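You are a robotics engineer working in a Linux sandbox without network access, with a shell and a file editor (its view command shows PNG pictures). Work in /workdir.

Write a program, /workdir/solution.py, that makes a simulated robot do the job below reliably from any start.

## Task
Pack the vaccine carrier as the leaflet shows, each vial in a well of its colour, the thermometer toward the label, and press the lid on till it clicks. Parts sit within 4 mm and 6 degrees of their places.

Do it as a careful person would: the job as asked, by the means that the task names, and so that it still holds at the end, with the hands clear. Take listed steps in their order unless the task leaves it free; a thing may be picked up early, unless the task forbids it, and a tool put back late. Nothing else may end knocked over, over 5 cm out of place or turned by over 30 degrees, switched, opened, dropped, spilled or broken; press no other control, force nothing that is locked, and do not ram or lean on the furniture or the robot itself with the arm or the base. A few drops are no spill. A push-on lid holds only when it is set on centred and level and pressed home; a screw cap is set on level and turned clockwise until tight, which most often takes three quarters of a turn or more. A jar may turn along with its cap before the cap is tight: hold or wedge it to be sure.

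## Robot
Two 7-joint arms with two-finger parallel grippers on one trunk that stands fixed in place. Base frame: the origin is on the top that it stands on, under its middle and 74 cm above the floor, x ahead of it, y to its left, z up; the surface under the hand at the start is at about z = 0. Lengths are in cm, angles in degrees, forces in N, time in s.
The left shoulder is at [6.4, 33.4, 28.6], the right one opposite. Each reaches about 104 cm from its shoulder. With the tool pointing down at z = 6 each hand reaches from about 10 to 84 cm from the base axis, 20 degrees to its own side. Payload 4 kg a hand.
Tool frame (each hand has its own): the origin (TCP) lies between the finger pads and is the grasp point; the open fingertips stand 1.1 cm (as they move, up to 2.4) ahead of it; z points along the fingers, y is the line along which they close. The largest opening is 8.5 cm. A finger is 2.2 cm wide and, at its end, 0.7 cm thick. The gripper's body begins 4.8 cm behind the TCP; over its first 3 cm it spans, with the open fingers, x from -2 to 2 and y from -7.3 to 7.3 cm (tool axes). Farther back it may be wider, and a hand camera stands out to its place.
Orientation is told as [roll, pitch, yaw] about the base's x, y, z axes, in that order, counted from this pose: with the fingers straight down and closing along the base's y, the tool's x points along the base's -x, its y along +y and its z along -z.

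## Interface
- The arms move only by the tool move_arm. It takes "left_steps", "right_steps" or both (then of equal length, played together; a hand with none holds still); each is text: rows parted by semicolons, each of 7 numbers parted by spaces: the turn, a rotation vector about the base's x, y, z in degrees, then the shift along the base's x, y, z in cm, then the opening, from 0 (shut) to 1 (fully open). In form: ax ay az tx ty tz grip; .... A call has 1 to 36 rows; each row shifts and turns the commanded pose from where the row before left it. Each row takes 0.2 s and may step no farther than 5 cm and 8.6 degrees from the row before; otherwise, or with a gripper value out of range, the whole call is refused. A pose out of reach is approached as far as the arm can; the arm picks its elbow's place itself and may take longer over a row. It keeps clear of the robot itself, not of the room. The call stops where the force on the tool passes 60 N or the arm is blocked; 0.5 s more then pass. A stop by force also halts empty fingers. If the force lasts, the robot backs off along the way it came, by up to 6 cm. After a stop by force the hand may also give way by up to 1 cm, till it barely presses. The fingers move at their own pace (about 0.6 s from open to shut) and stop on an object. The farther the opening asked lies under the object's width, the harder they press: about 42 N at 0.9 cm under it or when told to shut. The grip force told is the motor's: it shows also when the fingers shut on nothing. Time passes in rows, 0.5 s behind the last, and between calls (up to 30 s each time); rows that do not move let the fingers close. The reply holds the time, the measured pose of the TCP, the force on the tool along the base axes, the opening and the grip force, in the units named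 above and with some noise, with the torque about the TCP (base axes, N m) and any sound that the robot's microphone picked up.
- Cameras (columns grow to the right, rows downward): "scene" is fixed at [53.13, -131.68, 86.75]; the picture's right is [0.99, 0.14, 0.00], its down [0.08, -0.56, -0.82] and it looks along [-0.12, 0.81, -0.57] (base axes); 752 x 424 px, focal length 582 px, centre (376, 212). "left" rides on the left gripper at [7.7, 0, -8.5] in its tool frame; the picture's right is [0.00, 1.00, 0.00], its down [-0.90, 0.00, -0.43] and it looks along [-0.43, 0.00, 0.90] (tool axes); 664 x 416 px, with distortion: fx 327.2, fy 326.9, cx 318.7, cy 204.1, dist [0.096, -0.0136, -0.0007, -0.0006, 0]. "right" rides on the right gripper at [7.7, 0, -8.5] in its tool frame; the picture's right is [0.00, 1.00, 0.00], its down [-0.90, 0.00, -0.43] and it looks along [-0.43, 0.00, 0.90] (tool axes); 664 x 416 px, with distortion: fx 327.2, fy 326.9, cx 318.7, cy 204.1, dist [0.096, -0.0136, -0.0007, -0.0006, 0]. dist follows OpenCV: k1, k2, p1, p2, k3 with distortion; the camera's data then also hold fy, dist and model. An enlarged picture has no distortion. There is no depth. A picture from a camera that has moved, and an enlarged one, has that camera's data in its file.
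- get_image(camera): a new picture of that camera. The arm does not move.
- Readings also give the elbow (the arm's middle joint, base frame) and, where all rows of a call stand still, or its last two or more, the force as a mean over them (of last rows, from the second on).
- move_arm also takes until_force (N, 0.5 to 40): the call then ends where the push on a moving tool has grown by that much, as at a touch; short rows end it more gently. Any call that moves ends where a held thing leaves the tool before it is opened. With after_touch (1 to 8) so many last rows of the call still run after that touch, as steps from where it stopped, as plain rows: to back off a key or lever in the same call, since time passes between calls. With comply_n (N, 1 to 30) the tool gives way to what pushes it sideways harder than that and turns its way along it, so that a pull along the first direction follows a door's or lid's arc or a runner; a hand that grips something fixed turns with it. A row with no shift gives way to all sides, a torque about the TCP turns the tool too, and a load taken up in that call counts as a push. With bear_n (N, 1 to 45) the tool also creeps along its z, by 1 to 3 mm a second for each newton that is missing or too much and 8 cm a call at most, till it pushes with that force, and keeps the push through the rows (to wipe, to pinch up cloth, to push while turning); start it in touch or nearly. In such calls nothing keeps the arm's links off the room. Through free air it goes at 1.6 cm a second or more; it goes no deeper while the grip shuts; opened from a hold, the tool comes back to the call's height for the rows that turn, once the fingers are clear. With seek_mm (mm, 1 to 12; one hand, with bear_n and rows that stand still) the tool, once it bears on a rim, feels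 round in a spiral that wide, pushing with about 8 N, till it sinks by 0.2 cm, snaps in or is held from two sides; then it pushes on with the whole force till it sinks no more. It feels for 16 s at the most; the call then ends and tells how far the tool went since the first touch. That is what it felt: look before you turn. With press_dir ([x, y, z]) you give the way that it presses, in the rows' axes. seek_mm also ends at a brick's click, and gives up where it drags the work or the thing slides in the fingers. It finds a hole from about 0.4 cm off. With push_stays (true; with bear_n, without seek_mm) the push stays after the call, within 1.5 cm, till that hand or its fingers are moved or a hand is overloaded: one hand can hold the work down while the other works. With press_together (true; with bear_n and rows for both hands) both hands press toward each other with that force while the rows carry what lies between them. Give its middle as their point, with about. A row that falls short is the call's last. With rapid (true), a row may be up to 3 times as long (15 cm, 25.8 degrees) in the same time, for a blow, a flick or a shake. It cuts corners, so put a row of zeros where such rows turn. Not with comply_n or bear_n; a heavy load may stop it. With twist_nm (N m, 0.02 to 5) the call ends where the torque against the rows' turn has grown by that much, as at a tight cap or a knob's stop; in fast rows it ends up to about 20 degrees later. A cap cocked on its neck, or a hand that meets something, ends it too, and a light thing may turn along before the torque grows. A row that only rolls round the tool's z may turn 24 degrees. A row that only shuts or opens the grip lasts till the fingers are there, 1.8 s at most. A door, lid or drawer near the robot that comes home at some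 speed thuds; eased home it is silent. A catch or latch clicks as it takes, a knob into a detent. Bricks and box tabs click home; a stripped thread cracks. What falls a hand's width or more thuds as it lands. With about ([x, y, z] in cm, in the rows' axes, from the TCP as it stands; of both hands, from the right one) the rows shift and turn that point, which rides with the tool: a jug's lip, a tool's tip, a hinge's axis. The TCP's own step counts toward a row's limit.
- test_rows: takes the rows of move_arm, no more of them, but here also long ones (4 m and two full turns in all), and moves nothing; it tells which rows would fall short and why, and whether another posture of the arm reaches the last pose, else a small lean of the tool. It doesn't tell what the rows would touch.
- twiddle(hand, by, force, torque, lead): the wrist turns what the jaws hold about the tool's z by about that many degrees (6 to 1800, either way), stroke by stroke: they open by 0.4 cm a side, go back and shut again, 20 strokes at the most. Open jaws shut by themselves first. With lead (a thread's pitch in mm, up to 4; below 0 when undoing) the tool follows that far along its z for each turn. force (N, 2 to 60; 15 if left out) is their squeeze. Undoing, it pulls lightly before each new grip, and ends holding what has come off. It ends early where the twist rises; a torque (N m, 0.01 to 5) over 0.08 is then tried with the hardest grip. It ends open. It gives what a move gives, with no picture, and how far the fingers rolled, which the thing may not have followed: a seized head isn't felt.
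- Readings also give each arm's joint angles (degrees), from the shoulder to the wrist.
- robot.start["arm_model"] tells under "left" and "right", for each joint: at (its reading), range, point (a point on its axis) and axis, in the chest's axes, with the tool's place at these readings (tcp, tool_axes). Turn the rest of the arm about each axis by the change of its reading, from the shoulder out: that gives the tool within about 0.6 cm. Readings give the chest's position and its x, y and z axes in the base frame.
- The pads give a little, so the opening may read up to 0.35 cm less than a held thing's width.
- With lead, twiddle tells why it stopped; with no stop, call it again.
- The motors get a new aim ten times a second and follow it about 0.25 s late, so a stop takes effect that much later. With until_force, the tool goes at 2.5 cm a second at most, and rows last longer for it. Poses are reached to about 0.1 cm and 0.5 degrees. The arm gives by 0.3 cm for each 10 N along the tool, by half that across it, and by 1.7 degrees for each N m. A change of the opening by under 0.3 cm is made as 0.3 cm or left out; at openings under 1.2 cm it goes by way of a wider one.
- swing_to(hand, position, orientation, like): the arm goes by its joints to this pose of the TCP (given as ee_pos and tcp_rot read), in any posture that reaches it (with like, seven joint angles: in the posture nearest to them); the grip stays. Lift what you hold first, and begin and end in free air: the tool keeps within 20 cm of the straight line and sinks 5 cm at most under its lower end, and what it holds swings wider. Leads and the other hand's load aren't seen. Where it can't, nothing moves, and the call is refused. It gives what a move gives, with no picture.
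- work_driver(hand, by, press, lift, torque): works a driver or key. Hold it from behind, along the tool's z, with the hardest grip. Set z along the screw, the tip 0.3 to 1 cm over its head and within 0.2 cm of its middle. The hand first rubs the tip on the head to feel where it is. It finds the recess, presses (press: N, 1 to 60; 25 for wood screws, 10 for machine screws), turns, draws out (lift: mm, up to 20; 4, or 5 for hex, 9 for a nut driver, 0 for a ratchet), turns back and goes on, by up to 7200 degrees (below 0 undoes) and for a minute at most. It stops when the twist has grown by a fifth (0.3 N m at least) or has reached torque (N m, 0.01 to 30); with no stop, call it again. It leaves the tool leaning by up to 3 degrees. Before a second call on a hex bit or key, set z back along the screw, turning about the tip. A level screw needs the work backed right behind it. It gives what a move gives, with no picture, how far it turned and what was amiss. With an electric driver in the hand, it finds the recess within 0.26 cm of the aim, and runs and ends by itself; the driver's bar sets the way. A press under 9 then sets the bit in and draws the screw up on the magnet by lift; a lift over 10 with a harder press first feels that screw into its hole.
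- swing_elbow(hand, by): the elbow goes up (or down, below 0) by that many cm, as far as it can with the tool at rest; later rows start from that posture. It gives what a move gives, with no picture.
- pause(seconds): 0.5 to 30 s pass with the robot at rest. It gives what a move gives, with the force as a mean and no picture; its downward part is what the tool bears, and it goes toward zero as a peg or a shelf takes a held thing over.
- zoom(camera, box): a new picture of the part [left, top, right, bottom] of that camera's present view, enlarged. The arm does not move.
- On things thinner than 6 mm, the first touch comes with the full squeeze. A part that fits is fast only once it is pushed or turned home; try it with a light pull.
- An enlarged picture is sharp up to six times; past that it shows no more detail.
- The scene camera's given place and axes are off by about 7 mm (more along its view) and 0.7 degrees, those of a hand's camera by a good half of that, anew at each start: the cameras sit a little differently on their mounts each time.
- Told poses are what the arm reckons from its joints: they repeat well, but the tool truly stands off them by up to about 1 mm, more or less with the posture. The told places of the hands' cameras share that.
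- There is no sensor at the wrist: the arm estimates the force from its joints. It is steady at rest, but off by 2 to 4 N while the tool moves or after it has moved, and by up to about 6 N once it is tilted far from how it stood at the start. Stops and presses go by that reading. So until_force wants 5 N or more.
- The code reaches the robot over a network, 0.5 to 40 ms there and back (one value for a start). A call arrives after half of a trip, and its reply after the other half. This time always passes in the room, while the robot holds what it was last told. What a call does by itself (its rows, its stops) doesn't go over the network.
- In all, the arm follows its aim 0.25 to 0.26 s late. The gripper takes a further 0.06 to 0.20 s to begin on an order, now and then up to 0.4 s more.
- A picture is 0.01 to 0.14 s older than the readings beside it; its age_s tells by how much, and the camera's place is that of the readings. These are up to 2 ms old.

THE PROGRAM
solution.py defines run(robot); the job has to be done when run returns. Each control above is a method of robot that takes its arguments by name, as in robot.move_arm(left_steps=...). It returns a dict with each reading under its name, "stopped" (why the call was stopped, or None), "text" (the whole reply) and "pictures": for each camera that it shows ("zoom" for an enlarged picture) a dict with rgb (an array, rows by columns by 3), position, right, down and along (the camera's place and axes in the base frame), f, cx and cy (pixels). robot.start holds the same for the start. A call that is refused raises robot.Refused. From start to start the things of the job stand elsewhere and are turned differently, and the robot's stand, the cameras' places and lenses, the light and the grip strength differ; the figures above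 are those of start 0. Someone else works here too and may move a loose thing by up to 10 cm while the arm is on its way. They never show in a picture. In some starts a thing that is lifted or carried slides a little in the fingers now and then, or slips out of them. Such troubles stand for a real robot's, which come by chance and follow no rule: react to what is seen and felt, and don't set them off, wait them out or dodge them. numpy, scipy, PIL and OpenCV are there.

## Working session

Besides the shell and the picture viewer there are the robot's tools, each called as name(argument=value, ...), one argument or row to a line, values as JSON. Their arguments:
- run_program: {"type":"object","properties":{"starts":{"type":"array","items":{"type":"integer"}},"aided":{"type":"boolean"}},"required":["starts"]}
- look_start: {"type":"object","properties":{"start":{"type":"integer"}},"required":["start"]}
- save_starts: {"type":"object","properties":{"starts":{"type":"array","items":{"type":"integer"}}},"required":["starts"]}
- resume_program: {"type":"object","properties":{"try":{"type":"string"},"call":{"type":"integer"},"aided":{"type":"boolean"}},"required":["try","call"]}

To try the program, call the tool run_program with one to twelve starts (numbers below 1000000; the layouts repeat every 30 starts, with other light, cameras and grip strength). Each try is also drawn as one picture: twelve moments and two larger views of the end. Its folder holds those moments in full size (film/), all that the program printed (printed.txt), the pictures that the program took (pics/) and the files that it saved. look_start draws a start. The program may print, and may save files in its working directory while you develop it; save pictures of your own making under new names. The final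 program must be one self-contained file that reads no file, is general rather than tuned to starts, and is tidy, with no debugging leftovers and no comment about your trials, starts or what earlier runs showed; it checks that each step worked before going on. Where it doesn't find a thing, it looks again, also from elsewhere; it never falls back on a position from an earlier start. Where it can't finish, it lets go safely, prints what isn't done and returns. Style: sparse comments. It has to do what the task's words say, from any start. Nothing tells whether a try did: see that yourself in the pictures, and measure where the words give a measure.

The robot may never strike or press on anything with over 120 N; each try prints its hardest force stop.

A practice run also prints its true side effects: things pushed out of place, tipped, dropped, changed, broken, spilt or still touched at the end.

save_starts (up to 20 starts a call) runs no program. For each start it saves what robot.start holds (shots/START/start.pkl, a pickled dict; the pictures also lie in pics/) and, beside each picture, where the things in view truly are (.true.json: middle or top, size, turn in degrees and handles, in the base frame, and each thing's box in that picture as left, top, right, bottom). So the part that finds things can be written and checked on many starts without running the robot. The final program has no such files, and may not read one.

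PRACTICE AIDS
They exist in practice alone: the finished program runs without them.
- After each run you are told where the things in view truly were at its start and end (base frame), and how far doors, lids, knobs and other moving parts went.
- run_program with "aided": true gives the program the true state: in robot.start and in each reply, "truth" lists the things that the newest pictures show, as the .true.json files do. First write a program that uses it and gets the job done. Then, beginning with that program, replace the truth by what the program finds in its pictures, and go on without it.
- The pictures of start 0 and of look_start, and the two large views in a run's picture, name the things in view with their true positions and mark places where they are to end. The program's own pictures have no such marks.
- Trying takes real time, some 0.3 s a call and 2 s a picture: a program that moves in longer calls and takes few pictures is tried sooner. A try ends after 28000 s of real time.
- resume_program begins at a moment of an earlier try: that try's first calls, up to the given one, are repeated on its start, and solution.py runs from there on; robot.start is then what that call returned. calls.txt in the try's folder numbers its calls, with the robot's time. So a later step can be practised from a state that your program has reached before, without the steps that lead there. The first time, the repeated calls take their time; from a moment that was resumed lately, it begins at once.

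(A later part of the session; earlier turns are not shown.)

View /workdir/dev/m1.png

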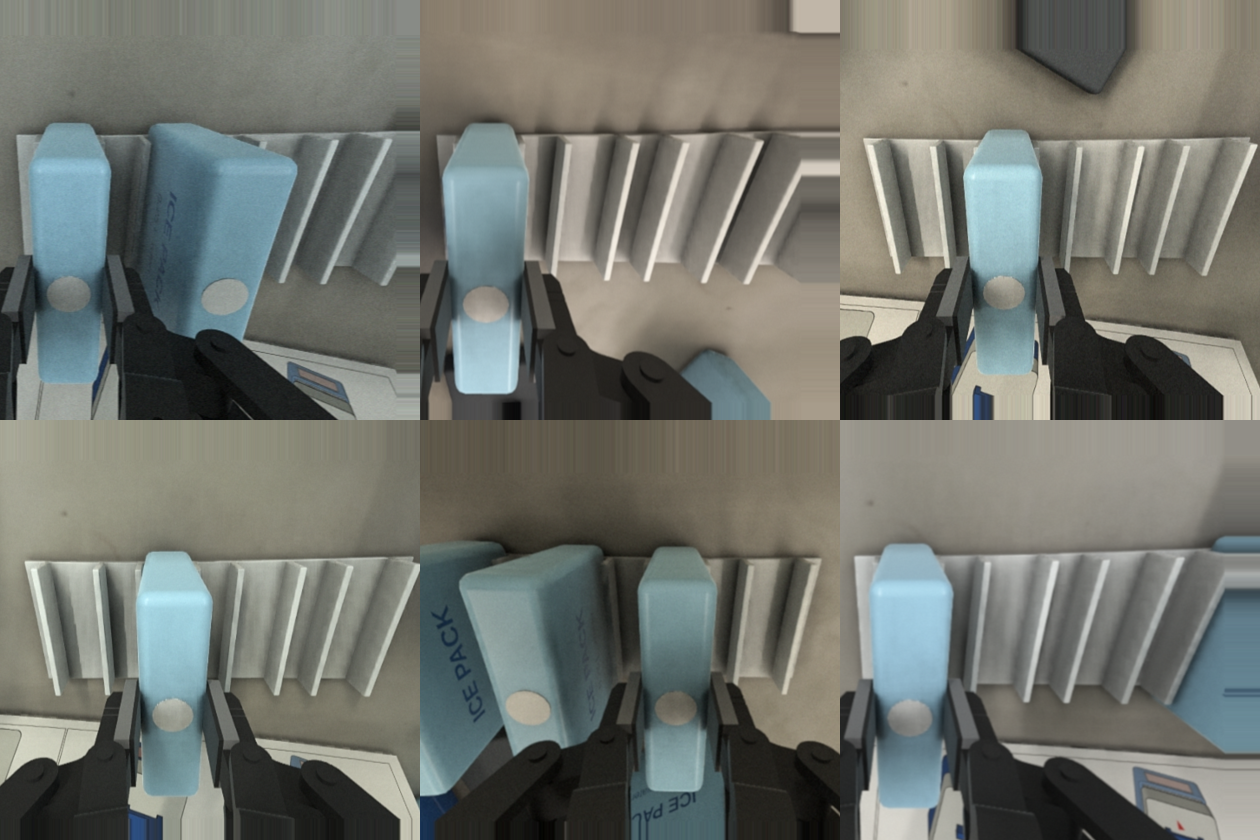

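```bash
cd /workdir/dev
for s in 8 1 5 10; do echo "--- $s"; grep -A16 "== plan foam" ../runs/019_start$s/log.txt | grep -v "cpu\|found\|way\|stock" | cut -c1-150 | head -24; done; cat v1.py
```

```text
--- 8
== plan foam pad [34.1, -44.39, 0.0] right 5.97 0 lean -12 0.0 
   sight 0.1 0.02 1.0 [118] e[0.1,-0.14,0.0,-0.7]
   sight 0.23 0.2 0.63 [133] e[-0.12,-0.05,0.0,-0.5]
   grip 1.59 4.6
   gripped [0.01, -0.04, -0.0] 0.65 [113] e[-0.12,-0.11,0.0,0.2]
   in hand [-0.56, 0.02, -0.09] [0.01, 0.16, -0.57] 0.64 [117] w 1.52 e[0.39,-0.37,-0.06,0.3]
   carrier [-0.1, 0.01] 0.24 0.62 [166]
   lower 6 0.26 [-0.04, -0.02] [1.3, 0.9, -1.1] w 1.52
   carrier [0.06, -0.11] 0.02 0.78 [267]
   inspect [-0.15, -0.08] 3.22 0.25 [154] TRUE e[0.69,-0.71,-0.2,-2.1]
SETBACK the foam pad is not to be seen in its place
--- 1
== plan foam pad [30.6, -45.9, -0.02] right 5.91 0 lean -12 0.0 
   sight 0.24 0.0 0.99 [113] e[-0.02,0.03,-0.02,0.4]
   sight 0.14 0.33 0.77 [133] e[-0.16,0.02,-0.02,0.1]
   grip 1.68 4.4
   gripped [-0.06, 0.07, 0.01] 0.54 [113] e[-0.24,-0.03,-0.02,0.6]
   in hand [-0.56, -0.12, -0.1] [0.0, 0.09, -0.38] 0.6 [117] w 1.6 e[0.22,-0.29,-0.15,-0.3]
   carrier [-0.05, 0.02] 0.11 0.55 [160]
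   lower 6 0.19 [-0.06, -0.02] [2.0, 0.8, 0.7] w 1.68
   dropped at [31.3, -17.94, 14.58] []
SETBACK the foam pad slipped out of the fingers
--- 5
== plan foam pad [47.31, -32.85, 0.16] right 6.37 0 lean 0 0.0 
   sight 0.03 0.05 0.92 [108] e[-0.0,-0.23,0.16,0.0]
   sight 0.23 0.09 0.9 [124] e[-0.1,-0.02,0.16,-0.1]
   grip 1.56 14.4
   gripped [0.01, -0.12, -0.0] 0.69 [108] e[0.01,0.01,0.16,0.0]
   dropped at [47.26, -32.64, 8.15] []
SETBACK the foam pad slipped out of the fingers
--
== plan foam pad [47.32, -32.85, 0.12] right 6.37 0 lean 0 0.0 
   sight 0.05 0.12 0.92 [107] e[-0.02,-0.28,0.12,0.1]
   sight 0.25 0.03 0.89 [123] e[-0.11,-0.05,0.12,0.0]
   grip 1.64 3.8
   gripped [-0.0, 0.17, -0.0] 0.64 [108] e[-0.17,-0.1,0.12,-0.0]
   in hand [0.09, -0.14, -1.35] [-0.01, -0.14, -0.16] 0.83 [112] w 1.61 e[0.14,-0.15,-0.36,-0.1]
   carrier [-0.02, 0.02] 0.19 0.69 [266]
   lower 6 -0.12 [-0.14, 0.01] [1.4, -1.1, 1.0] w 1.61
   carrier [-0.04, -0.0] -0.17 0.81 [376]
   inspect [-0.16, -0.09] 0.03 0.97 [147] TRUE e[0.28,-0.18,0.0,-0.0]
== plan lid [41.98, 19.89, 0.24] right 6.32 0 lean 0.0 0.0 
--- 10
== plan foam pad [39.96, -53.01, 0.0] right 6.05 0 lean 0 0.0 
   sight 0.08 0.09 1.0 [109] e[0.04,-0.03,0.0,-0.1]
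   sight 0.18 0.2 0.6 [122] e[-0.13,-0.1,0.0,0.1]
   grip 1.68 3.4
   gripped [0.09, 0.08, 0.0] 0.57 [108] e[0.09,-0.07,0.0,0.2]
   dropped at [39.75, -53.02, 20.08] [': thud\nstopped in row 7 (right hand): the held thing left the tool; the commanded pose is now the measured one
SETBACK the foam pad slipped out of the fingers
--
== plan foam pad [40.11, -52.98, 0.36] right 6.05 0 lean 0 0.0 
   sight 0.11 0.0 0.76 [110] e[0.1,0.01,0.36,0.4]
   sight 1.11 1.61 0.08 [131] e[-4.91,3.65,0.36,2.0]
SETBACK the foam pad has been moved
   carrier [-0.01, -0.01] 0.0 0.74 [362, 175, 13, 3, 63, 121, 265]
--
== plan foam pad [45.76, -56.04, 0.01] right 6.05 0 lean 0 0.0 
   sight 0.17 0.3 0.92 [109] e[0.08,-0.08,0.01,-0.3]
   sight 0.18 0.17 0.54 [123] e[-0.11,-0.09,0.01,-0.1]
   grip 1.55 22.1
   gripped [0.11, -0.09, 0.0] 0.69 [108] e[-0.03,-0.06,0.01,0.9]
   dropped at [45.42, -55.92, 8.51] []
SETBACK the foam pad slipped out of the fingers
# usage: v1.py run kindname tags... : overlay of the true pose
from h import *
import sys
run,name=sys.argv[1:3];L=load(run);ids=[int(a) for a in sys.argv[3:]]
ims=[]
for i in ids:
    e=L[i];a=FakeArm(e['table']);a.mount=e['mount'];v=a.view(e)
    ts=[t for t in e['truth'] if name in t['name']]
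    shapes=[s for t in ts for s in placed(SH[t['name']],tpose(t))]
    im=draw(v,shapes,zoom=2,crop=500);cv2.putText(im,f"{i} {e['tag']}",(5,20),0,.6,(0,255,255),2);ims.append(im)
    print(i,e['tag'],[(t['centre'],t['size'],t['yaw'],t['foot_top_z']) for t in ts],e['width'])
mont(ims,3,'m1.png',1)
```

```bash
cd /workdir/dev && wc -l *.py && cat build.py && cat a_core.py
```

```text
   359 a_core.py
   259 b_vision.py
    55 ba.py
     8 build.py
   101 c_things.py
   113 d_table.py
   111 e_plan.py
    32 ex1.py
    47 ex2.py
    58 ex_base.py
   370 f_job.py
    20 grid.py
    29 h.py
    10 lay.py
    17 lay2.py
     7 lg.py
    25 m_car.py
    24 m_col.py
    29 m_ins.py
    28 m_room.py
    12 m_room2.py
    60 meas.py
    13 mont.py
    20 plot_lay.py
    15 sl.py
    21 sm.py
    17 t1.py
     4 t10.py
    11 t11.py
     7 t12.py
    14 t13.py
    16 t14.py
    11 t15.py
    13 t16.py
    12 t17.py
    44 t2.py
    19 t3.py
    30 t4.py
    12 t5.py
    12 t6.py
    18 t7.py
     9 t8.py
    39 t9.py
   128 t_aided.py
    32 t_base.py
    19 t_exp1.py
    23 t_exp2.py
    15 t_exp3.py
    15 t_exp4.py
    26 t_exp5.py
    18 t_exp6.py
    23 t_exp7.py
    34 t_exp8.py
    27 t_survey.py
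    12 v1.py
    28 z_dev.py
  2531 total
import sys,re
final='--final' in sys.argv
names=[a for a in sys.argv[1:] if not a.startswith('-')] or ['d_table','e_plan','f_job']
parts=['a_core','b_vision','c_things']+names+([] if final else ['z_dev'])
s=''.join(open(f'/workdir/dev/{p}.py').read() for p in parts)
if final: s=''.join(l for l in s.splitlines(True) if not l.rstrip().endswith('#D'))
compile(s,'solution','exec')
open('/workdir/solution.py','w').write(s);print(len(s.splitlines()),'lines')
"""Packs the vaccine carrier as its leaflet shows: four ice packs, the insert, four vials, the
thermometer, the foam pad and the lid. Lengths are in cm, angles in degrees, poses 4x4 matrices."""
import itertools
from contextlib import suppress
from dataclasses import dataclass, replace
from functools import lru_cache

import cv2
import numpy as np
from scipy.ndimage import gaussian_filter1d
from scipy.spatial import ConvexHull
from scipy.spatial.transform import Rotation


class Setback(Exception):
    """A step went wrong and may be tried anew."""


# ---------------------------------------------------------------- poses

def shift(x=0.0, y=0.0, z=0.0):
    T = np.eye(4)
    T[:3, 3] = x, y, z
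    return T


def turn(x=0.0, y=0.0, z=0.0):
    T = np.eye(4)
    T[:3, :3] = cv2.Rodrigues(np.radians([x, y, z]).astype(float))[0]
    return T


def inv(T):
    return np.linalg.inv(T)


def carry(T, points):
    return np.asarray(points, float) @ T[:3, :3].T + T[:3, 3]


def unit(v):
    return v / np.maximum(np.linalg.norm(v, axis=-1, keepdims=True), 1e-9)


def wrap(angle, period=360.0):
    return (angle + period / 2) % period - period / 2


def heading(v):
    return np.degrees(np.arctan2(v[1], v[0]))


def rotvec(T):
    return Rotation.from_matrix(T[:3, :3]).as_rotvec(degrees=True)


def tilt_of(T):
    return np.degrees(np.arccos(np.clip(T[2, 2], -1, 1)))


def apart(A, B):
    return np.linalg.norm(A[:3, 3] - B[:3, 3]), np.linalg.norm(rotvec(A @ inv(B)))


def spread(A, B):
    return np.linalg.norm(A[:2, 3] - B[:2, 3])


def at_height(T, z):
    return shift(z=z - T[2, 3]) @ T


DOWN = np.diag([-1.0, 1.0, -1.0, 1.0])


def tool(yaw, lean=0.0):
    """Fingers down; a positive lean tips the wrist away from the camera's side."""
    return turn(z=yaw) @ turn(y=lean) @ DOWN


def yaw_of(T):
    return heading(T[:3, 1]) - 90


# ---------------------------------------------------------------- solids

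@dataclass(eq=False)
class Block:
    """A box with its upright edges rounded by `corner` and the others by `edge`. A hole is no
    solid: it is the patch that interrupts its colour."""
    pose: np.ndarray
    half: tuple
    corner: float = 0.0
    edge: float = 0.0
    colour: str = None
    hole: bool = False

    def moved(self, T):
        return replace(self, pose=T @ self.pose)

    def local(self, points):
        return (points - self.pose[:3, 3]) @ self.pose[:3, :3]

    def distance(self, points):
        q = np.abs(self.local(points)) - self.half
        flat = q[..., :2] + self.corner
        side = np.linalg.norm(np.maximum(flat, 0), axis=-1) + np.minimum(flat.max(-1), 0) - self.corner
        return np.hypot(np.maximum(side, 0), np.maximum(q[..., 2], 0)) + np.minimum(np.maximum(side, q[..., 2]), 0)

    def hull(self):
        around, up = np.meshgrid(np.radians(np.arange(5, 360, 10)), np.radians([-89, -65, -45, -25, -1, 1, 25, 45, 65, 89]))
        flat = np.stack([np.cos(around), np.sin(around), 0 * up], -1).reshape(-1, 3)
        up = up.reshape(-1, 1)
        core = np.subtract(self.half, [self.corner, self.corner, self.edge]) * np.sign(flat + up * [0, 0, 1])
        return carry(self.pose, core + flat * (self.corner - self.edge * (1 - np.cos(up))) + self.edge * np.sin(up) * [0, 0, 1])

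    def skin(self, gap=1.5):
        axes = [np.linspace(-h, h, int(2 * h / gap) + 2) for h in self.half]
        points = np.array(list(itertools.product(*axes)))
        points = points[(np.abs(points) >= np.array(self.half) - 1e-6).any(1)]
        core = np.array(self.half[:2]) - self.corner
        inner = np.clip(points[:, :2], -core, core)
        out = points[:, :2] - inner
        points[:, :2] = inner + unit(out) * np.minimum(np.linalg.norm(out, axis=1), self.corner)[:, None]
        return carry(self.pose, points)


def block(length, width, low, high, x=0.0, y=0.0, **style):
    return Block(shift(x, y, (low + high) / 2), (length / 2, width / 2, (high - low) / 2), **style)


def cylinder(radius, low, high, x=0.0, y=0.0, **style):
    return block(2 * radius, 2 * radius, low, high, x, y, corner=radius, **style)


def placed(blocks, T):
    return [b.moved(T) for b in blocks]


def clearance(points, obstacles, enough=6.0):
    low, high, room = points.min(0), points.max(0), enough
    for b in obstacles:
        reach = np.abs(b.pose[:3, :3]) @ b.half + room
        if not b.hole and (b.pose[:3, 3] + reach > low).all() and (b.pose[:3, 3] - reach < high).all():
            room = min(room, b.distance(points).min())
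            if room < -0.5:
                break
    return room


def hits(blocks, eye, rays):
    """For each block and ray, how far from the eye the ray enters the block (inf if it misses)."""
    poses = np.array([b.pose for b in blocks])
    half, corner = np.array([b.half for b in blocks])[:, None], np.array([[b.corner] for b in blocks])
    p, d = (eye - poses[:, None, :3, 3]) @ poses[:, :3, :3], rays @ poses[:, :3, :3] + 1e-9
    a, b = (-half - p) / d, (half - p) / d
    enter, leave = np.minimum(a, b).max(2), np.maximum(a, b).min(2)
    p, d, core = p[..., :2], d[..., :2], half[..., :2] - corner[..., None]
    at = p + enter[..., None] * d
    rounded, q = (np.abs(at) > core).all(2) & (corner > 0), p - np.sign(at) * core
    pace, nearest = (d * d).sum(2), -(q * d).sum(2)
    root = np.sqrt(np.maximum(nearest ** 2 - pace * ((q * q).sum(2) - corner ** 2), 0))
    enter = np.where(rounded, np.maximum(enter, (nearest - root) / pace), enter)
    leave = np.where(rounded, np.minimum(leave, (nearest + root) / pace), leave)
    return np.where((enter < leave) & (leave > 0), enter, np.inf)


# ---------------------------------------------------------------- the robot

FULL_OPENING = 8.5
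UPPER_ARM, FOREARM, WRIST = 42.08, 31.43, 30.95
MAST = [cylinder(5.0, 0, 7.5), block(19, 5.4, 7.5, 11, x=-2.7),
        cylinder(2.4, 0, 66).moved(shift(z=10) @ turn(y=-15)), block(14, 16, 76, 94, x=-13)]
HAND_BODY = np.vstack([b.skin(2.0) for b in (
    cylinder(3.8, -14, -6.5), cylinder(4.8, -36, -14), block(4, 3.6, -11.5, -7.2, x=8.4),
    block(5, 9, -19, -15, x=6.5), block(3, 4, -14, -8, x=-4.6))])


def tip_depth(opening):
    """How far the fingertips stand ahead of the TCP."""
    return 1.1 + np.sqrt(5.75 ** 2 - (opening / 2 - 0.565) ** 2) - 4.4


def finger_outline(opening):
    """Rows of half width, distance from the middle and depth along the back of a finger."""
    tip, pad = tip_depth(opening), opening / 2
    return np.array([[1.1, pad, tip], [1.1, pad + 0.7, tip], [1.1, pad + 0.8, tip - 1.8], [1.3, pad + 1.6, tip - 3.7],
                     [1.3, pad + 3.0, tip - 4.6], [0.9, 6.1 + 0.14 * opening, -6.5], [0.9, 6.1 + 0.14 * opening, -8.5]])


def finger_hulls(opening):
    """Convex pieces that cover the fingers as the hand's camera sees them."""
    tip, pad = tip_depth(opening), opening / 2
    outline = finger_outline(opening)
    pieces = [outline[:4], [*outline[3:6] + [0.5, 0, 0], [1.95, pad, tip - 3.9], [1.95, 0.8, -6.5]]]
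    pieces[0] = [*pieces[0], [1.1, pad, tip - 3.9]]
    return [np.vstack([np.multiply(piece, [sx, sy, 1]) for sx in (1, -1)]) for piece in pieces for sy in (1, -1)]


@lru_cache
def hand_points(opening):
    outline = finger_outline(opening)
    t = np.linspace(0, len(outline) - 1, 3 * len(outline) - 2)
    back = np.column_stack([np.interp(t, np.arange(len(outline)), c) for c in outline.T])
    link = np.linspace([1.95, opening / 2 + 1.2, tip_depth(opening) - 4.0], [1.95, 2.0, -7.7], 4)
    quarter = np.vstack([back, link, back * [0, 1, 1]])
    return np.vstack([quarter * [sx, sy, 1] for sx in (1, -1) for sy in (1, -1)] + [HAND_BODY])


def camera_pose(picture):
    T = shift(*picture['position'])
    T[:3, :3] = Rotation.from_matrix(np.transpose([picture[k] for k in ('right', 'down', 'along')])).as_matrix()
    return T


def straight(A, B, step=4.5, twist=8.0):
    gap, angle = apart(A, B)
    count = max(1, int(np.ceil(max(gap / step, angle / twist))))
    w, path = rotvec(B @ inv(A)), []
    for t in np.linspace(0, 1, count + 1)[1:]:
        T = turn(*(w * t)) @ A
        T[:3, 3] = A[:3, 3] + t * (B[:3, 3] - A[:3, 3])
        path.append(T)
    return path


class Arm:
    def __init__(self, robot, side):
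        self.robot, self.side = robot, side
        self.sign = 1 if side == 'right' else -1
        self.shoulder = np.add(robot.start['chest position'], robot.start['arm_model'][side]['point'][1])
        x, y, z = self.shoulder
        self.base = [cylinder(5.2, 0, z - 8, x, y), cylinder(7.0, z - 8, z + 42, x, y)]
        self.opening = FULL_OPENING
        self.mount, self.calibrated, self.table_colour = np.eye(4), False, None
        self.heard, self.dropped = '', False
        self.note(robot.start)
        self.lens = inv(self.pose) @ camera_pose(robot.start['pictures'][side])

    def note(self, reply):
        key = self.side + '_'
        self.pose = shift(*reply[key + 'ee_pos']) @ DOWN
        self.pose[:3, :3] = Rotation.from_euler('xyz', reply[key + 'tcp_rot'], degrees=True).as_matrix() @ DOWN[:3, :3]
        self.joints = np.array(reply[key + 'joint angles'])
        self.force = np.array(reply[key + 'contact_force'])
        self.width, self.squeeze = reply[key + 'grip_width'], reply[key + 'grasp_force']
        self.heard += reply['text']
        self.dropped |= 'left the tool' in (reply['stopped'] or '')
        return reply['stopped']

    def posture(self, T):
        """Bearing of the wrist, shoulder, elbow and wrist bend and wrist roll with the elbow up; None beyond reach."""
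        d = T[:3, 3] - WRIST * T[:3, 2] - self.shoulder
        span = np.linalg.norm(d)
        if not UPPER_ARM - FOREARM + 1 < span < UPPER_ARM + FOREARM:
            return None
        elbow = np.degrees(np.arccos((span ** 2 - UPPER_ARM ** 2 - FOREARM ** 2) / (2 * UPPER_ARM * FOREARM)))
        lift = np.degrees(np.arccos(d[2] / span) - np.arccos((span ** 2 + UPPER_ARM ** 2 - FOREARM ** 2) / (2 * UPPER_ARM * span)))
        M = inv(turn(z=heading(d)) @ turn(y=lift + elbow)) @ T
        return heading(d), lift, elbow, tilt_of(M), -heading([-M[2, 0], M[2, 1]]) % 360

    def slack(self, T):
        """Degrees by which the tightest joint stays clear of its stop."""
        posture = self.posture(T)
        if posture is None:
            return -90.0
        _, _, elbow, bend, roll = posture
        return min(145 - elbow, elbow - 12, 117 - bend, bend - 10, 162 - abs(roll - 180))

    def route(self, A, B, turning=None):
        """Poses from A to B that keep the wrist within its range and away from the shoulder.
        `turning` confines the hand's turn to that stretch of the way."""
        ends = []
        for T in (A, B):
            d = T[:3, 3] - WRIST * T[:3, 2] - self.shoulder
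            bearing, posture = heading(d), self.posture(T)
            roll = posture[4] if posture else (yaw_of(T) - bearing) % 360
            if T is self.pose:
                roll += 360 * round((180 + self.sign * self.joints[6] - roll) / 360)
            yaw = bearing + roll + wrap(yaw_of(T) - bearing - roll)
            ends.append((d, bearing, yaw, rotvec(turn(z=-yaw) @ T @ DOWN)))
        (d0, a0, yaw0, w0), (d1, a1, yaw1, w1) = ends
        r0, r1 = np.hypot(*d0[:2]), np.hypot(*d1[:2])

        def along(t):
            if abs(a1 - a0) > 80:
                bearing, radius = a0 + t * (a1 - a0), r0 + t * (r1 - r0)
            else:
                d = d0 + t * (d1 - d0)
                bearing, radius = heading(d), max(np.hypot(*d[:2]), min(r0, r1))
            s = np.interp(t, turning, (0, 1)) if turning else t
            yaw = yaw0 + s * (yaw1 - yaw0) if turning else bearing + (yaw0 - a0) * (1 - s) + (yaw1 - a1) * s
            T = turn(z=yaw) @ turn(*(w0 + s * (w1 - w0))) @ DOWN
            T[:3, 3] = self.shoulder + radius * turn(z=bearing)[:3, 0] + WRIST * T[:3, 2]
            T[2, 3] = A[2, 3] + t * (B[2, 3] - A[2, 3])
            return T

        t = np.linspace(0, 1, 25)
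        coarse = [along(x) for x in t]
        cost = np.cumsum([0] + [max(*np.divide(apart(P, Q), (4.0, 7.5)), 1e-6) for P, Q in zip(coarse, coarse[1:])])
        return [along(x) for x in np.interp(np.linspace(0, cost[-1], int(cost[-1]) + 2)[1:], cost, t)]

    def rows(self, path, start):
        steps = ([*rotvec(B @ inv(A)), *(B[:3, 3] - A[:3, 3]), self.opening / FULL_OPENING]
                 for A, B in zip([start] + path, path))
        return {self.side + '_steps': '; '.join(' '.join(f'{x:.4f}' for x in row) for row in steps)}

    def follow(self, path, **guards):
        """Plays the poses and returns why the arm was stopped, if it was."""
        for first in range(0, len(path), 30):
            part = path[first:first + 30]
            part = straight(self.pose, part[0], 4.8, 8.4) + part[1:]
            stopped = self.note(self.robot.move_arm(**self.rows(part[:36], self.pose), **guards))
            if stopped:
                return stopped
            gap, angle = apart(self.pose, part[-1])
            if gap > 1.5 or angle > 5:
                return 'fell short'
        return None

    def line(self, T, step=4.0, **guards):
        return self.follow(straight(self.pose, T, step), **guards)

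    def settle(self, T, gap=0.04, angle=0.3):
        for _ in range(3):
            off = apart(self.pose, T)
            if off[0] < gap and off[1] < angle:
                break
            stopped = self.line(T)
            if stopped:
                return stopped
        return None

    def set_fingers(self, opening):
        self.opening = float(np.clip(opening, 0, FULL_OPENING))
        stopped = self.follow([self.pose] * 2)
        self.dropped = False
        return stopped

    def swing(self, T):
        """Goes by the joints to a pose whose tool lies in the arm's plane, and ends with the elbow up."""
        bearing, lift, elbow, bend, roll = self.posture(T)
        like = np.array([self.sign * bearing, lift, 0, elbow, 0, bend, self.sign * (roll - 180)])
        angles = Rotation.from_matrix((T @ DOWN)[:3, :3]).as_euler('xyz', degrees=True)
        return self.note(self.robot.swing_to(hand=self.side, position=T[:3, 3].tolist(),
                                             orientation=angles.tolist(), like=like.tolist()))

    def polar(self, bearing, radius, height, roll=180.0, outward=0.0):
        """The pose with the wrist at this bearing and radius and the fingers tipped outward."""
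        T = turn(z=bearing) @ turn(y=-outward) @ tool(roll)
        return shift(*(self.shoulder * [1, 1, 0] + radius * turn(z=bearing)[:3, 0] + [0, 0, height + WRIST] + WRIST * T[:3, 2])) @ T

    def look(self):
        return View(self.robot.get_image(camera=self.side)['pictures'][self.side], self)

    def reaches(self, path):
        with suppress(self.robot.Refused):
            return 'every row is in reach' in self.robot.test_rows(**self.rows(path, self.pose))['text']
        return False
```

```bash
cd /workdir/dev && cat b_vision.py c_things.py
```

```text
# ---------------------------------------------------------------- seeing

def ramp(x, low, high):
    return np.clip((x - low) / (high - low), 0, 1)


def colour_maps(rgb, table):
    """How much each pixel looks like each paint, judged against the colour of the table."""
    level = np.log(rgb / table + 0.03)
    red, blue = level[..., 0] - level[..., 1] + 0.04, level[..., 2] - level[..., 1] - 0.05
    return {
        'ice': ramp(-red, 0.04, 0.15) * ramp(blue, -0.1, -0.03) * ramp(-blue, -0.36, -0.24) * ramp(level[..., 2], -1.2, -0.9),
        'blue': ramp(blue, 0.18, 0.38) * ramp(-red, 0.05, 0.2),
        'red': ramp(red, 0.25, 0.65),
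        'green': ramp(np.minimum(-red, -blue), 0.1, 0.32),
        'yellow': ramp(-blue, 0.2, 0.5) * ramp(red, -0.2, -0.05) * ramp(-red, -0.55, -0.4),
        'light': level.min(2) / 0.5,
        'dark': -np.clip(level.max(2), -0.9, 0.1) / 0.4}


def sample(image, pixels):
    return cv2.remap(image, pixels.astype(np.float32), None, cv2.INTER_LINEAR, borderValue=0)


def commonest(pixels):
    colour = np.median(pixels, axis=0)
    for share in (0.4, 0.25, 0.15):
        off = np.abs(np.log((pixels + 1) / colour)).max(1)
        colour = np.median(pixels[off <= max(share, np.percentile(off, 10))], axis=0)
    return colour.astype(np.float32)


class View:
    def __init__(self, picture, arm):
        self.arm, self.tool, self.raw = arm, arm.pose, picture['rgb']
        self.focal = np.array([picture['f'], picture.get('fy', picture['f'])])
        self.centre = np.array([picture['cx'], picture['cy']]) - 0.5
        self.dist = np.array(picture.get('dist', np.zeros(5)), float)
        self.rgb = cv2.GaussianBlur(self.raw.astype(np.float32), (0, 0), 0.7)
        if arm.table_colour is None:
            arm.table_colour = commonest(self.rgb[:280:4, ::4].reshape(-1, 3))
        self.paint = colour_maps(self.rgb, arm.table_colour)
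        self.clear = np.ones(self.raw.shape[:2], np.float32)
        for quad in finger_hulls(arm.width):
            corners = self.project(carry(self.tool, quad)).astype(np.int32)
            cv2.fillConvexPoly(self.clear, cv2.convexHull(corners), 0)
        self.clear = cv2.erode(self.clear, np.ones((5, 5) if arm.calibrated else (25, 25), np.uint8))

    @property
    def pose(self):
        return self.tool @ self.arm.lens @ self.arm.mount

    @property
    def eye(self):
        return self.pose[:3, 3]

    def project(self, points):
        q = carry(inv(self.pose), points)
        x, y = np.moveaxis(np.clip(q[..., :2] / np.maximum(q[..., 2:], 1e-3), -1.6, 1.6), -1, 0)
        k1, k2, p1, p2, k3 = self.dist
        r = x * x + y * y
        gain = 1 + r * (k1 + r * (k2 + r * k3))
        bent = [x * gain + 2 * p1 * x * y + p2 * (r + 2 * x * x), y * gain + p1 * (r + 2 * y * y) + 2 * p2 * x * y]
        return np.stack(bent, -1) * self.focal + self.centre

    def rays(self, pixels):
        flat = cv2.undistortPoints(((pixels - self.centre) / self.focal)[:, None], np.eye(3), self.dist)[:, 0]
        return unit(np.column_stack([flat, np.ones(len(flat))]) @ self.pose[:3, :3].T)

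    def shows(self, points, solids=()):
        shown = sample(self.clear, self.project(points)[None])[0] > 0.99
        solids = [s for s in solids if not s.hole]
        if solids:
            shown &= hits(solids, self.eye, unit(points - self.eye)).min(0) > np.linalg.norm(points - self.eye, axis=1) - 0.6
        return shown

    def bounds(self, shape, points, out, others):
        """At which of these outline points the shape's colour is to be seen ending."""
        others = [s for s in others if s is not shape and not s.hole]
        if not others:
            return np.ones(len(points), bool)
        rays = unit(np.vstack([points - 0.1 * out, points + 0.25 * out]) - self.eye)
        inside, outside = np.split(hits([shape, *others], self.eye, rays), 2, axis=1)
        alike = np.array([s.colour == shape.colour for s in others])
        depth = np.linalg.norm(points - self.eye, axis=1)
        covered = inside[1:][~alike].min(0, initial=np.inf) < np.minimum(inside[0], depth) - 0.05
        behind = outside[1:].min(0)
        merged = np.isinf(behind) if shape.hole else alike[outside[1:].argmin(0)] & np.isfinite(behind)
        return ~covered & ~merged & (behind > depth - 0.6)

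    def outline(self, shape):
        """Points along the block's silhouette, and unit vectors that point out of it."""
        cloud = shape.hull()
        q = carry(inv(self.pose), cloud)
        flat = self.focal * q[:, :2] / np.maximum(q[:, 2:], 1.0)
        ring = cv2.convexHull(flat.astype(np.float32), returnPoints=False).ravel()
        ring = np.append(ring, ring[0])
        length = np.cumsum([0, *np.linalg.norm(np.diff(flat[ring], axis=0), axis=1) + 1e-6])
        count = int(np.clip(length[-1] / 4, 16, 160))
        at = np.interp((np.arange(count) + 0.5) / count * length[-1], length, np.arange(len(ring)))
        a, b = cloud[ring[at.astype(int)]], cloud[ring[at.astype(int) + 1]]
        out = unit(np.cross(unit(a - self.eye), unit(b - a)))
        out *= np.sign(out @ (self.eye - shape.pose[:3, 3]))[:, None]
        return a + (at % 1)[:, None] * (b - a), out

    def likeness(self, shape, pixels, inner):
        """How much the pixels look like the shape. A dark face is told from shadows by its own tone."""
        if shape.colour != 'dark':
            return sample(self.paint[shape.colour], pixels)
        tone = sample(self.rgb, inner[None])[0]
        tone = (tone + np.median(tone, axis=0)) / 2
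        off = np.abs(np.log((sample(self.rgb, pixels) + 5) / (tone[:, None] + 5))).max(2)
        return np.exp(-(off / 0.2) ** 2) * ramp(sample(self.paint['dark'], inner[None]).T, 0.1, 0.5)

    def edges(self, shapes, solids, reach):
        """For the visible outline points of the coloured shapes: point, outward direction, cm to
        the nearest fitting edge in the picture (NaN for none) and pixels per cm."""
        found = [np.zeros((0, 8))]
        for shape in (s for s in shapes if s.colour):
            points, out = self.outline(shape)
            shown = self.shows(points)
            if shown.any():
                shown &= self.bounds(shape, points, out, [*shapes, *solids])
            if not shown.any():
                continue
            points, out = points[shown], out[shown]
            at = self.project(points)
            step = (self.project(points + 0.01 * out) - at) / 0.01
            scale = np.linalg.norm(step, axis=1)
            span = max(3, int(reach * np.median(scale)))
            offsets = np.arange(-span - 2, span + 2.1, 0.5)
            pixels = at[:, None] + offsets[:, None] * unit(step)[:, None]
            paint, clear = self.likeness(shape, pixels, self.project(points - 1.3 * out)), sample(self.clear, pixels) > 0.99
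            drop = (paint[:, :-8] - paint[:, 8:]) * (-1 if shape.hole else 1) * clear[:, :-8] * clear[:, 8:]
            slope = np.linalg.norm(gaussian_filter1d(sample(self.rgb, pixels), 1.0, axis=1, order=1), axis=2)
            before, peak, after = slope[:, 3:-5], slope[:, 4:-4], slope[:, 5:-3]
            merit = np.minimum(drop, 0.8) * (peak >= np.maximum(before, after)) * peak ** 0.3 * (drop > 0.3)
            best = (merit / (1 + (offsets[4:-4] / span) ** 2)).argmax(1)
            pick = np.arange(len(best)), best
            bend = np.minimum(before[pick] - 2 * peak[pick] + after[pick], -1e-6)
            gap = (offsets[4 + best] + 0.25 * (before[pick] - after[pick]) / bend) / scale
            found.append(np.column_stack([points, out, np.where(merit[pick] > 0, gap, np.nan), scale]))
        return np.vstack(found)


def twist(x):
    return shift(*x[:3]) @ turn(*x[3:])


def leverage(edges, frame):
    """How far each outline point moves outward for a unit twist in this frame."""
    points, out = carry(inv(frame), edges[:, :3]), edges[:, 3:6] @ frame[:3, :3]
    return np.hstack([out, np.radians(np.cross(points, out))])


def solve(rows, edges, so_far, doubt, reach):
    """The robust least-squares step that closes the gaps; `doubt` is the spread of each unknown."""
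    good = ~np.isnan(edges[:, 6])
    rows, gap, scale = rows[good], edges[good, 6], edges[good, 7]
    stiffness, step = 1 / np.square(np.maximum(doubt, 1e-5)), np.zeros(len(doubt))
    for share in (1.0, 0.6, 0.4, 0.25, 0.25):
        miss = (gap - rows @ step) * scale / np.maximum(0.7, share * reach * scale)
        weighted = rows.T * (scale / (1 + miss ** 2)) ** 2
        step = np.linalg.solve(weighted @ rows + np.diag(stiffness), weighted @ gap - stiffness * so_far)
    return step


def agreeing(edges):
    return np.abs(edges[:, 6] * edges[:, 7]) < np.maximum(1.3, 0.06 * edges[:, 7])


@dataclass
class Fit:
    pose: np.ndarray
    seen: np.ndarray
    agreed: np.ndarray

    @property
    def support(self):
        return self.agreed.sum() / max(self.seen.sum(), 12)


REACHES = (1.2, 0.8, 0.5, 0.25, 0.12, 0.1)


def fit(shapes, pose, views, doubt, solids=(), frame=None, reaches=REACHES):
    """Moves the shapes, by twists in `frame`, until their outlines lie on the pictures' edges."""
    frame = pose if frame is None else frame
    x, T = np.zeros(6), pose
    for reach in reaches:
        edges = np.vstack([view.edges(placed(shapes, T), solids, reach) for view in views])
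        x += solve(leverage(edges, frame @ shift(*x[:3])), edges, x, np.array(doubt), reach)
        T = frame @ twist(x) @ inv(frame) @ pose
    last = [view.edges(placed(shapes, T), solids, 0.1) for view in views]
    return Fit(T, np.array([len(e) for e in last]), np.array([agreeing(e).sum() for e in last]))


def calibrate(arm, shapes, pose, views, solids):
    """Finds how the camera truly sits on the hand from views of one standing thing."""
    x, doubt = np.zeros(12), np.array([3, 3, 0, 0, 0, 10, 0.4, 0.4, 0.4, 0.7, 0.7, 0.7])
    for reach in REACHES:
        edges = [view.edges(placed(shapes, pose @ twist(x[:6])), solids, reach) for view in views]
        rows = np.vstack([np.hstack([leverage(e, pose @ shift(*x[:3])), -leverage(e, view.pose)]) for e, view in zip(edges, views)])
        x += solve(rows, np.vstack(edges), x, doubt, reach)
        arm.mount = twist(x[6:])
    return fit(shapes, pose @ twist(x[:6]), views, STANDING, solids, reaches=REACHES[-2:])


STANDING = (3, 3, 0, 0, 0, 20)
CELL = 0.4


def stencil(shape, size):
    """Weights that answer to the block's footprint against the strip around it."""
    corners = (shape.hull()[:, :2] / CELL + size // 2) * 16
    inside = cv2.fillConvexPoly(np.zeros((size, size), np.uint8), cv2.convexHull(corners.astype(np.int32)), 1, shift=4)
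    around = cv2.dilate(inside, cv2.getStructuringElement(cv2.MORPH_ELLIPSE, (5, 5))) - inside
    return (inside / inside.sum() - around / around.sum()).astype(np.float32) * (-1 if shape.hole else 1)


def likely_places(shapes, views, middle, radius, yaws, count):
    """Where, and how turned, these shapes would best explain the colours in all the pictures."""
    shapes = [s for s in shapes if s.colour]
    ticks = np.arange(-radius, radius, CELL)
    x, y = np.meshgrid(middle[0] + ticks, middle[1] + ticks)
    plans = []
    for shape in shapes:
        level = np.stack([x, y, np.full_like(x, middle[2] + shape.hull()[:, 2].max())], -1)
        layers = sum(sample(np.dstack([np.clip(v.paint[shape.colour], 0, 1) * v.clear, v.clear]), v.project(level)) for v in views)
        plans.append(layers[..., 0] / (layers[..., 1] + 0.3))
    size = 2 * int(max(np.linalg.norm(s.hull()[:, :2], axis=1).max() for s in shapes) / CELL + 4) + 1
    scores = np.array([sum(cv2.filter2D(plan, -1, stencil(s.moved(turn(z=yaw)), size)) for s, plan in zip(shapes, plans))
                       for yaw in yaws]) / len(shapes)
    best, places = scores.max(0), []
    while len(places) < count and best.max() > 0.08:
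        row, column = np.unravel_index(best.argmax(), best.shape)
        places.append(shift(x[row, column], y[row, column], middle[2]) @ turn(z=yaws[scores[:, row, column].argmax()]))
        cv2.circle(best, (int(column), int(row)), 5, 0, -1)
    return places


def landmarks(views):
    """Points of printed detail, placed in space by matching them between pictures."""
    sift, matcher, marked, points = cv2.SIFT_create(900), cv2.BFMatcher(), [], [np.zeros((0, 3))]
    for view in views:
        keys, marks = sift.detectAndCompute(cv2.cvtColor(view.raw, cv2.COLOR_RGB2GRAY), view.clear.astype(np.uint8))
        if len(keys) > 2:
            marked.append((view.eye, view.rays(np.array([k.pt for k in keys])), marks))
    for (p, rays_p, marks_p), (q, rays_q, marks_q) in itertools.combinations(marked, 2):
        pairs = [(m.queryIdx, m.trainIdx) for m, n in matcher.knnMatch(marks_p, marks_q, k=2) if m.distance < 0.8 * n.distance]
        if pairs:
            u, v = rays_p[[i for i, _ in pairs]], rays_q[[j for _, j in pairs]]
            across = np.cross(u, v)
            sine = np.linalg.norm(across, axis=1) + 1e-9
            depth = (np.cross(q - p, v) * across).sum(1) / sine ** 2
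            points.append((p + depth[:, None] * u)[(np.abs(across @ (q - p)) < 0.25 * sine) & (sine > 0.12) & (depth > 10)])
    return np.vstack(points)


# ---------------------------------------------------------------- the things

def four(*blocks):
    return [b.moved(turn(z=90 * k)) for k in range(4) for b in blocks]


def vial(colour):
    return [cylinder(1.07, 4.6, 5.0, colour=colour), cylinder(1.22, 2.22, 3.1, colour=colour),
            cylinder(1.18, 0, 3.6), cylinder(1.0, 3.6, 4.6)]


CARRIER = [block(18.6, 18.6, 8.7, 9.7, colour='blue', hole=True), block(17, 17, 0, 2.0),
           *four(block(20.4, 2.1, 0, 8.7, y=9.4), block(18.6, 1.0, 8.7, 9.7, y=8.8), block(3, 3, 2, 9.7, 6.85, 6.85))]
PACK = [block(10.5, 2.82, 0, 9.53, corner=0.53, edge=0.53, colour='ice'), cylinder(0.84, 9.58, 9.6, colour='ice', hole=True)]
INSERT = [*(cylinder(1.52, 0.35, 2.15, x, y, colour='red' if x < 0 else 'green') for x in (-2.7, 2.7) for y in (-2.7, 2.7)),
          block(1.85, 3.35, 2.1, 2.2, y=-3.1, colour='light'), block(1.8, 3.3, 0.4, 2.1, y=-3.1),
          block(10, 10, 0, 0.35, corner=2.2), cylinder(0.45, 0.4, 5.8), cylinder(0.7, 5.8, 7.2)]
THERMOMETER = [block(2.72, 1.21, 0, 6.8, corner=0.18, edge=0.18, colour='yellow')]
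FOAM = [block(10.2, 10.2, 1.58, 1.6, corner=0.1, colour='dark'), block(10.0, 10.0, 0, 1.5), block(1.8, 1.8, 1.6, 3.4)]
LID = [block(10.93, 1.58, 7.8, 9.2, corner=0.4, edge=0.4, colour='blue'),
       *(block(1.4, 1.6, 6.2, 8.2, x, corner=0.3, colour='blue') for x in (-4.72, 4.72)),
       block(21.08, 21.08, 5.4, 6.2, corner=1.55, edge=0.4, colour='light'), block(20.8, 20.8, 0, 5.4, corner=1.5)]


@dataclass
class Grip:
    height: float
    lean: float = 0.0
    aside: float = 0.0      # from the thing's middle, along its length
    short: float = 0.0      # how far above the seat the ice packs stop a hand with this grip


@dataclass(eq=False)
class Kind:
    name: str
    shapes: list
    count: int
    period: int             # the turn after which it looks the same
    width: float            # across the part that is gripped
    facing: int             # the step between the ways that the hand can face it
    grips: list             # best first
    shut_to: float = 0.0

    def __post_init__(self):
        self.skin = np.vstack([[s.pose[:3, 3], *s.skin()] for s in self.shapes if not s.hole])
        self.height = self.skin[:, 2].max()

    def grasp(self, grip, facing):
        return turn(z=facing) @ shift(grip.aside, 0, grip.height) @ tool(0, grip.lean) @ shift(z=0.8 - tip_depth(self.width))


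def leaning(height, leans=(0, 12, -12, 22, -22, 33, -33), aside=0.0):
    """Grips whose lowest fingertip corner stays at one height."""
    return [Grip(height + 1.1 * np.sin(np.radians(abs(a))) + 0.8 * np.cos(np.radians(a)) - 0.8, a, aside) for a in leans]


PACK_GRIPS = leaning(8.75) + leaning(8.75, (0, 12, 22, 33, 45), 3.0) + leaning(8.75, (0, -12, -22, -33, -45), -3.0)
VIAL_GRIPS = [Grip(3.7, 27), Grip(4.2, 19, short=0.85), Grip(4.2, -19, short=0.85), Grip(4.4, 10, short=1.0),
              Grip(4.4, -10, short=1.0), Grip(4.6, short=1.15), Grip(4.4, -30), Grip(4.4, -38), Grip(4.4, -45)]
carrier = Kind('carrier', CARRIER, 1, 90, 0, 0, [])
ice_pack = Kind('ice pack', PACK, 4, 180, 2.8, 180, PACK_GRIPS)
insert = Kind('vial insert', INSERT, 1, 360, 1.4, 15, leaning(6.4))
vaccine = Kind('vaccine vial', vial('red'), 2, 15, 2.3, 15, VIAL_GRIPS)
diluent = Kind('diluent vial', vial('green'), 2, 15, 2.3, 15, VIAL_GRIPS)
thermometer = Kind('thermometer', THERMOMETER, 1, 180, 1.2, 180, leaning(6.1))
foam = Kind('foam pad', FOAM, 1, 90, 1.8, 90, leaning(2.8), shut_to=1.55)
lid = Kind('lid', LID, 1, 180, 1.6, 180, [Grip(7.3)])


@dataclass(eq=False)
class Seat:
    kind: Kind
    holder: Kind
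    pose: np.ndarray


# The leaflet's steps. The carrier's label and the insert's pocket both face their own -y.
STEPS = [[Seat(ice_pack, carrier, turn(z=90 * k) @ shift(0, 6.85, 2.0)) for k in range(4)],
         [Seat(insert, carrier, shift(z=2.0))],
         [Seat(kind, insert, shift(x, y, 0.4)) for kind, x in ((vaccine, -2.7), (diluent, 2.7)) for y in (-2.7, 2.7)],
         [Seat(thermometer, insert, shift(0, -3.1, 0.4) @ turn(z=90))],
         [Seat(foam, carrier, shift(z=9.7))],
         [Seat(lid, carrier, shift(z=8.7))]]


@dataclass(eq=False)
class Thing:
    kind: Kind
    pose: np.ndarray
    regripped: bool = False

    @property
    def solids(self):
        return placed(self.kind.shapes, self.pose)

    def fit(self, views, solids, doubt=STANDING, **options):
        if self.kind.period <= 15:
            doubt = (*doubt[:5], 0)
        return fit(self.kind.shapes, self.pose, views, doubt, solids, **options)
```

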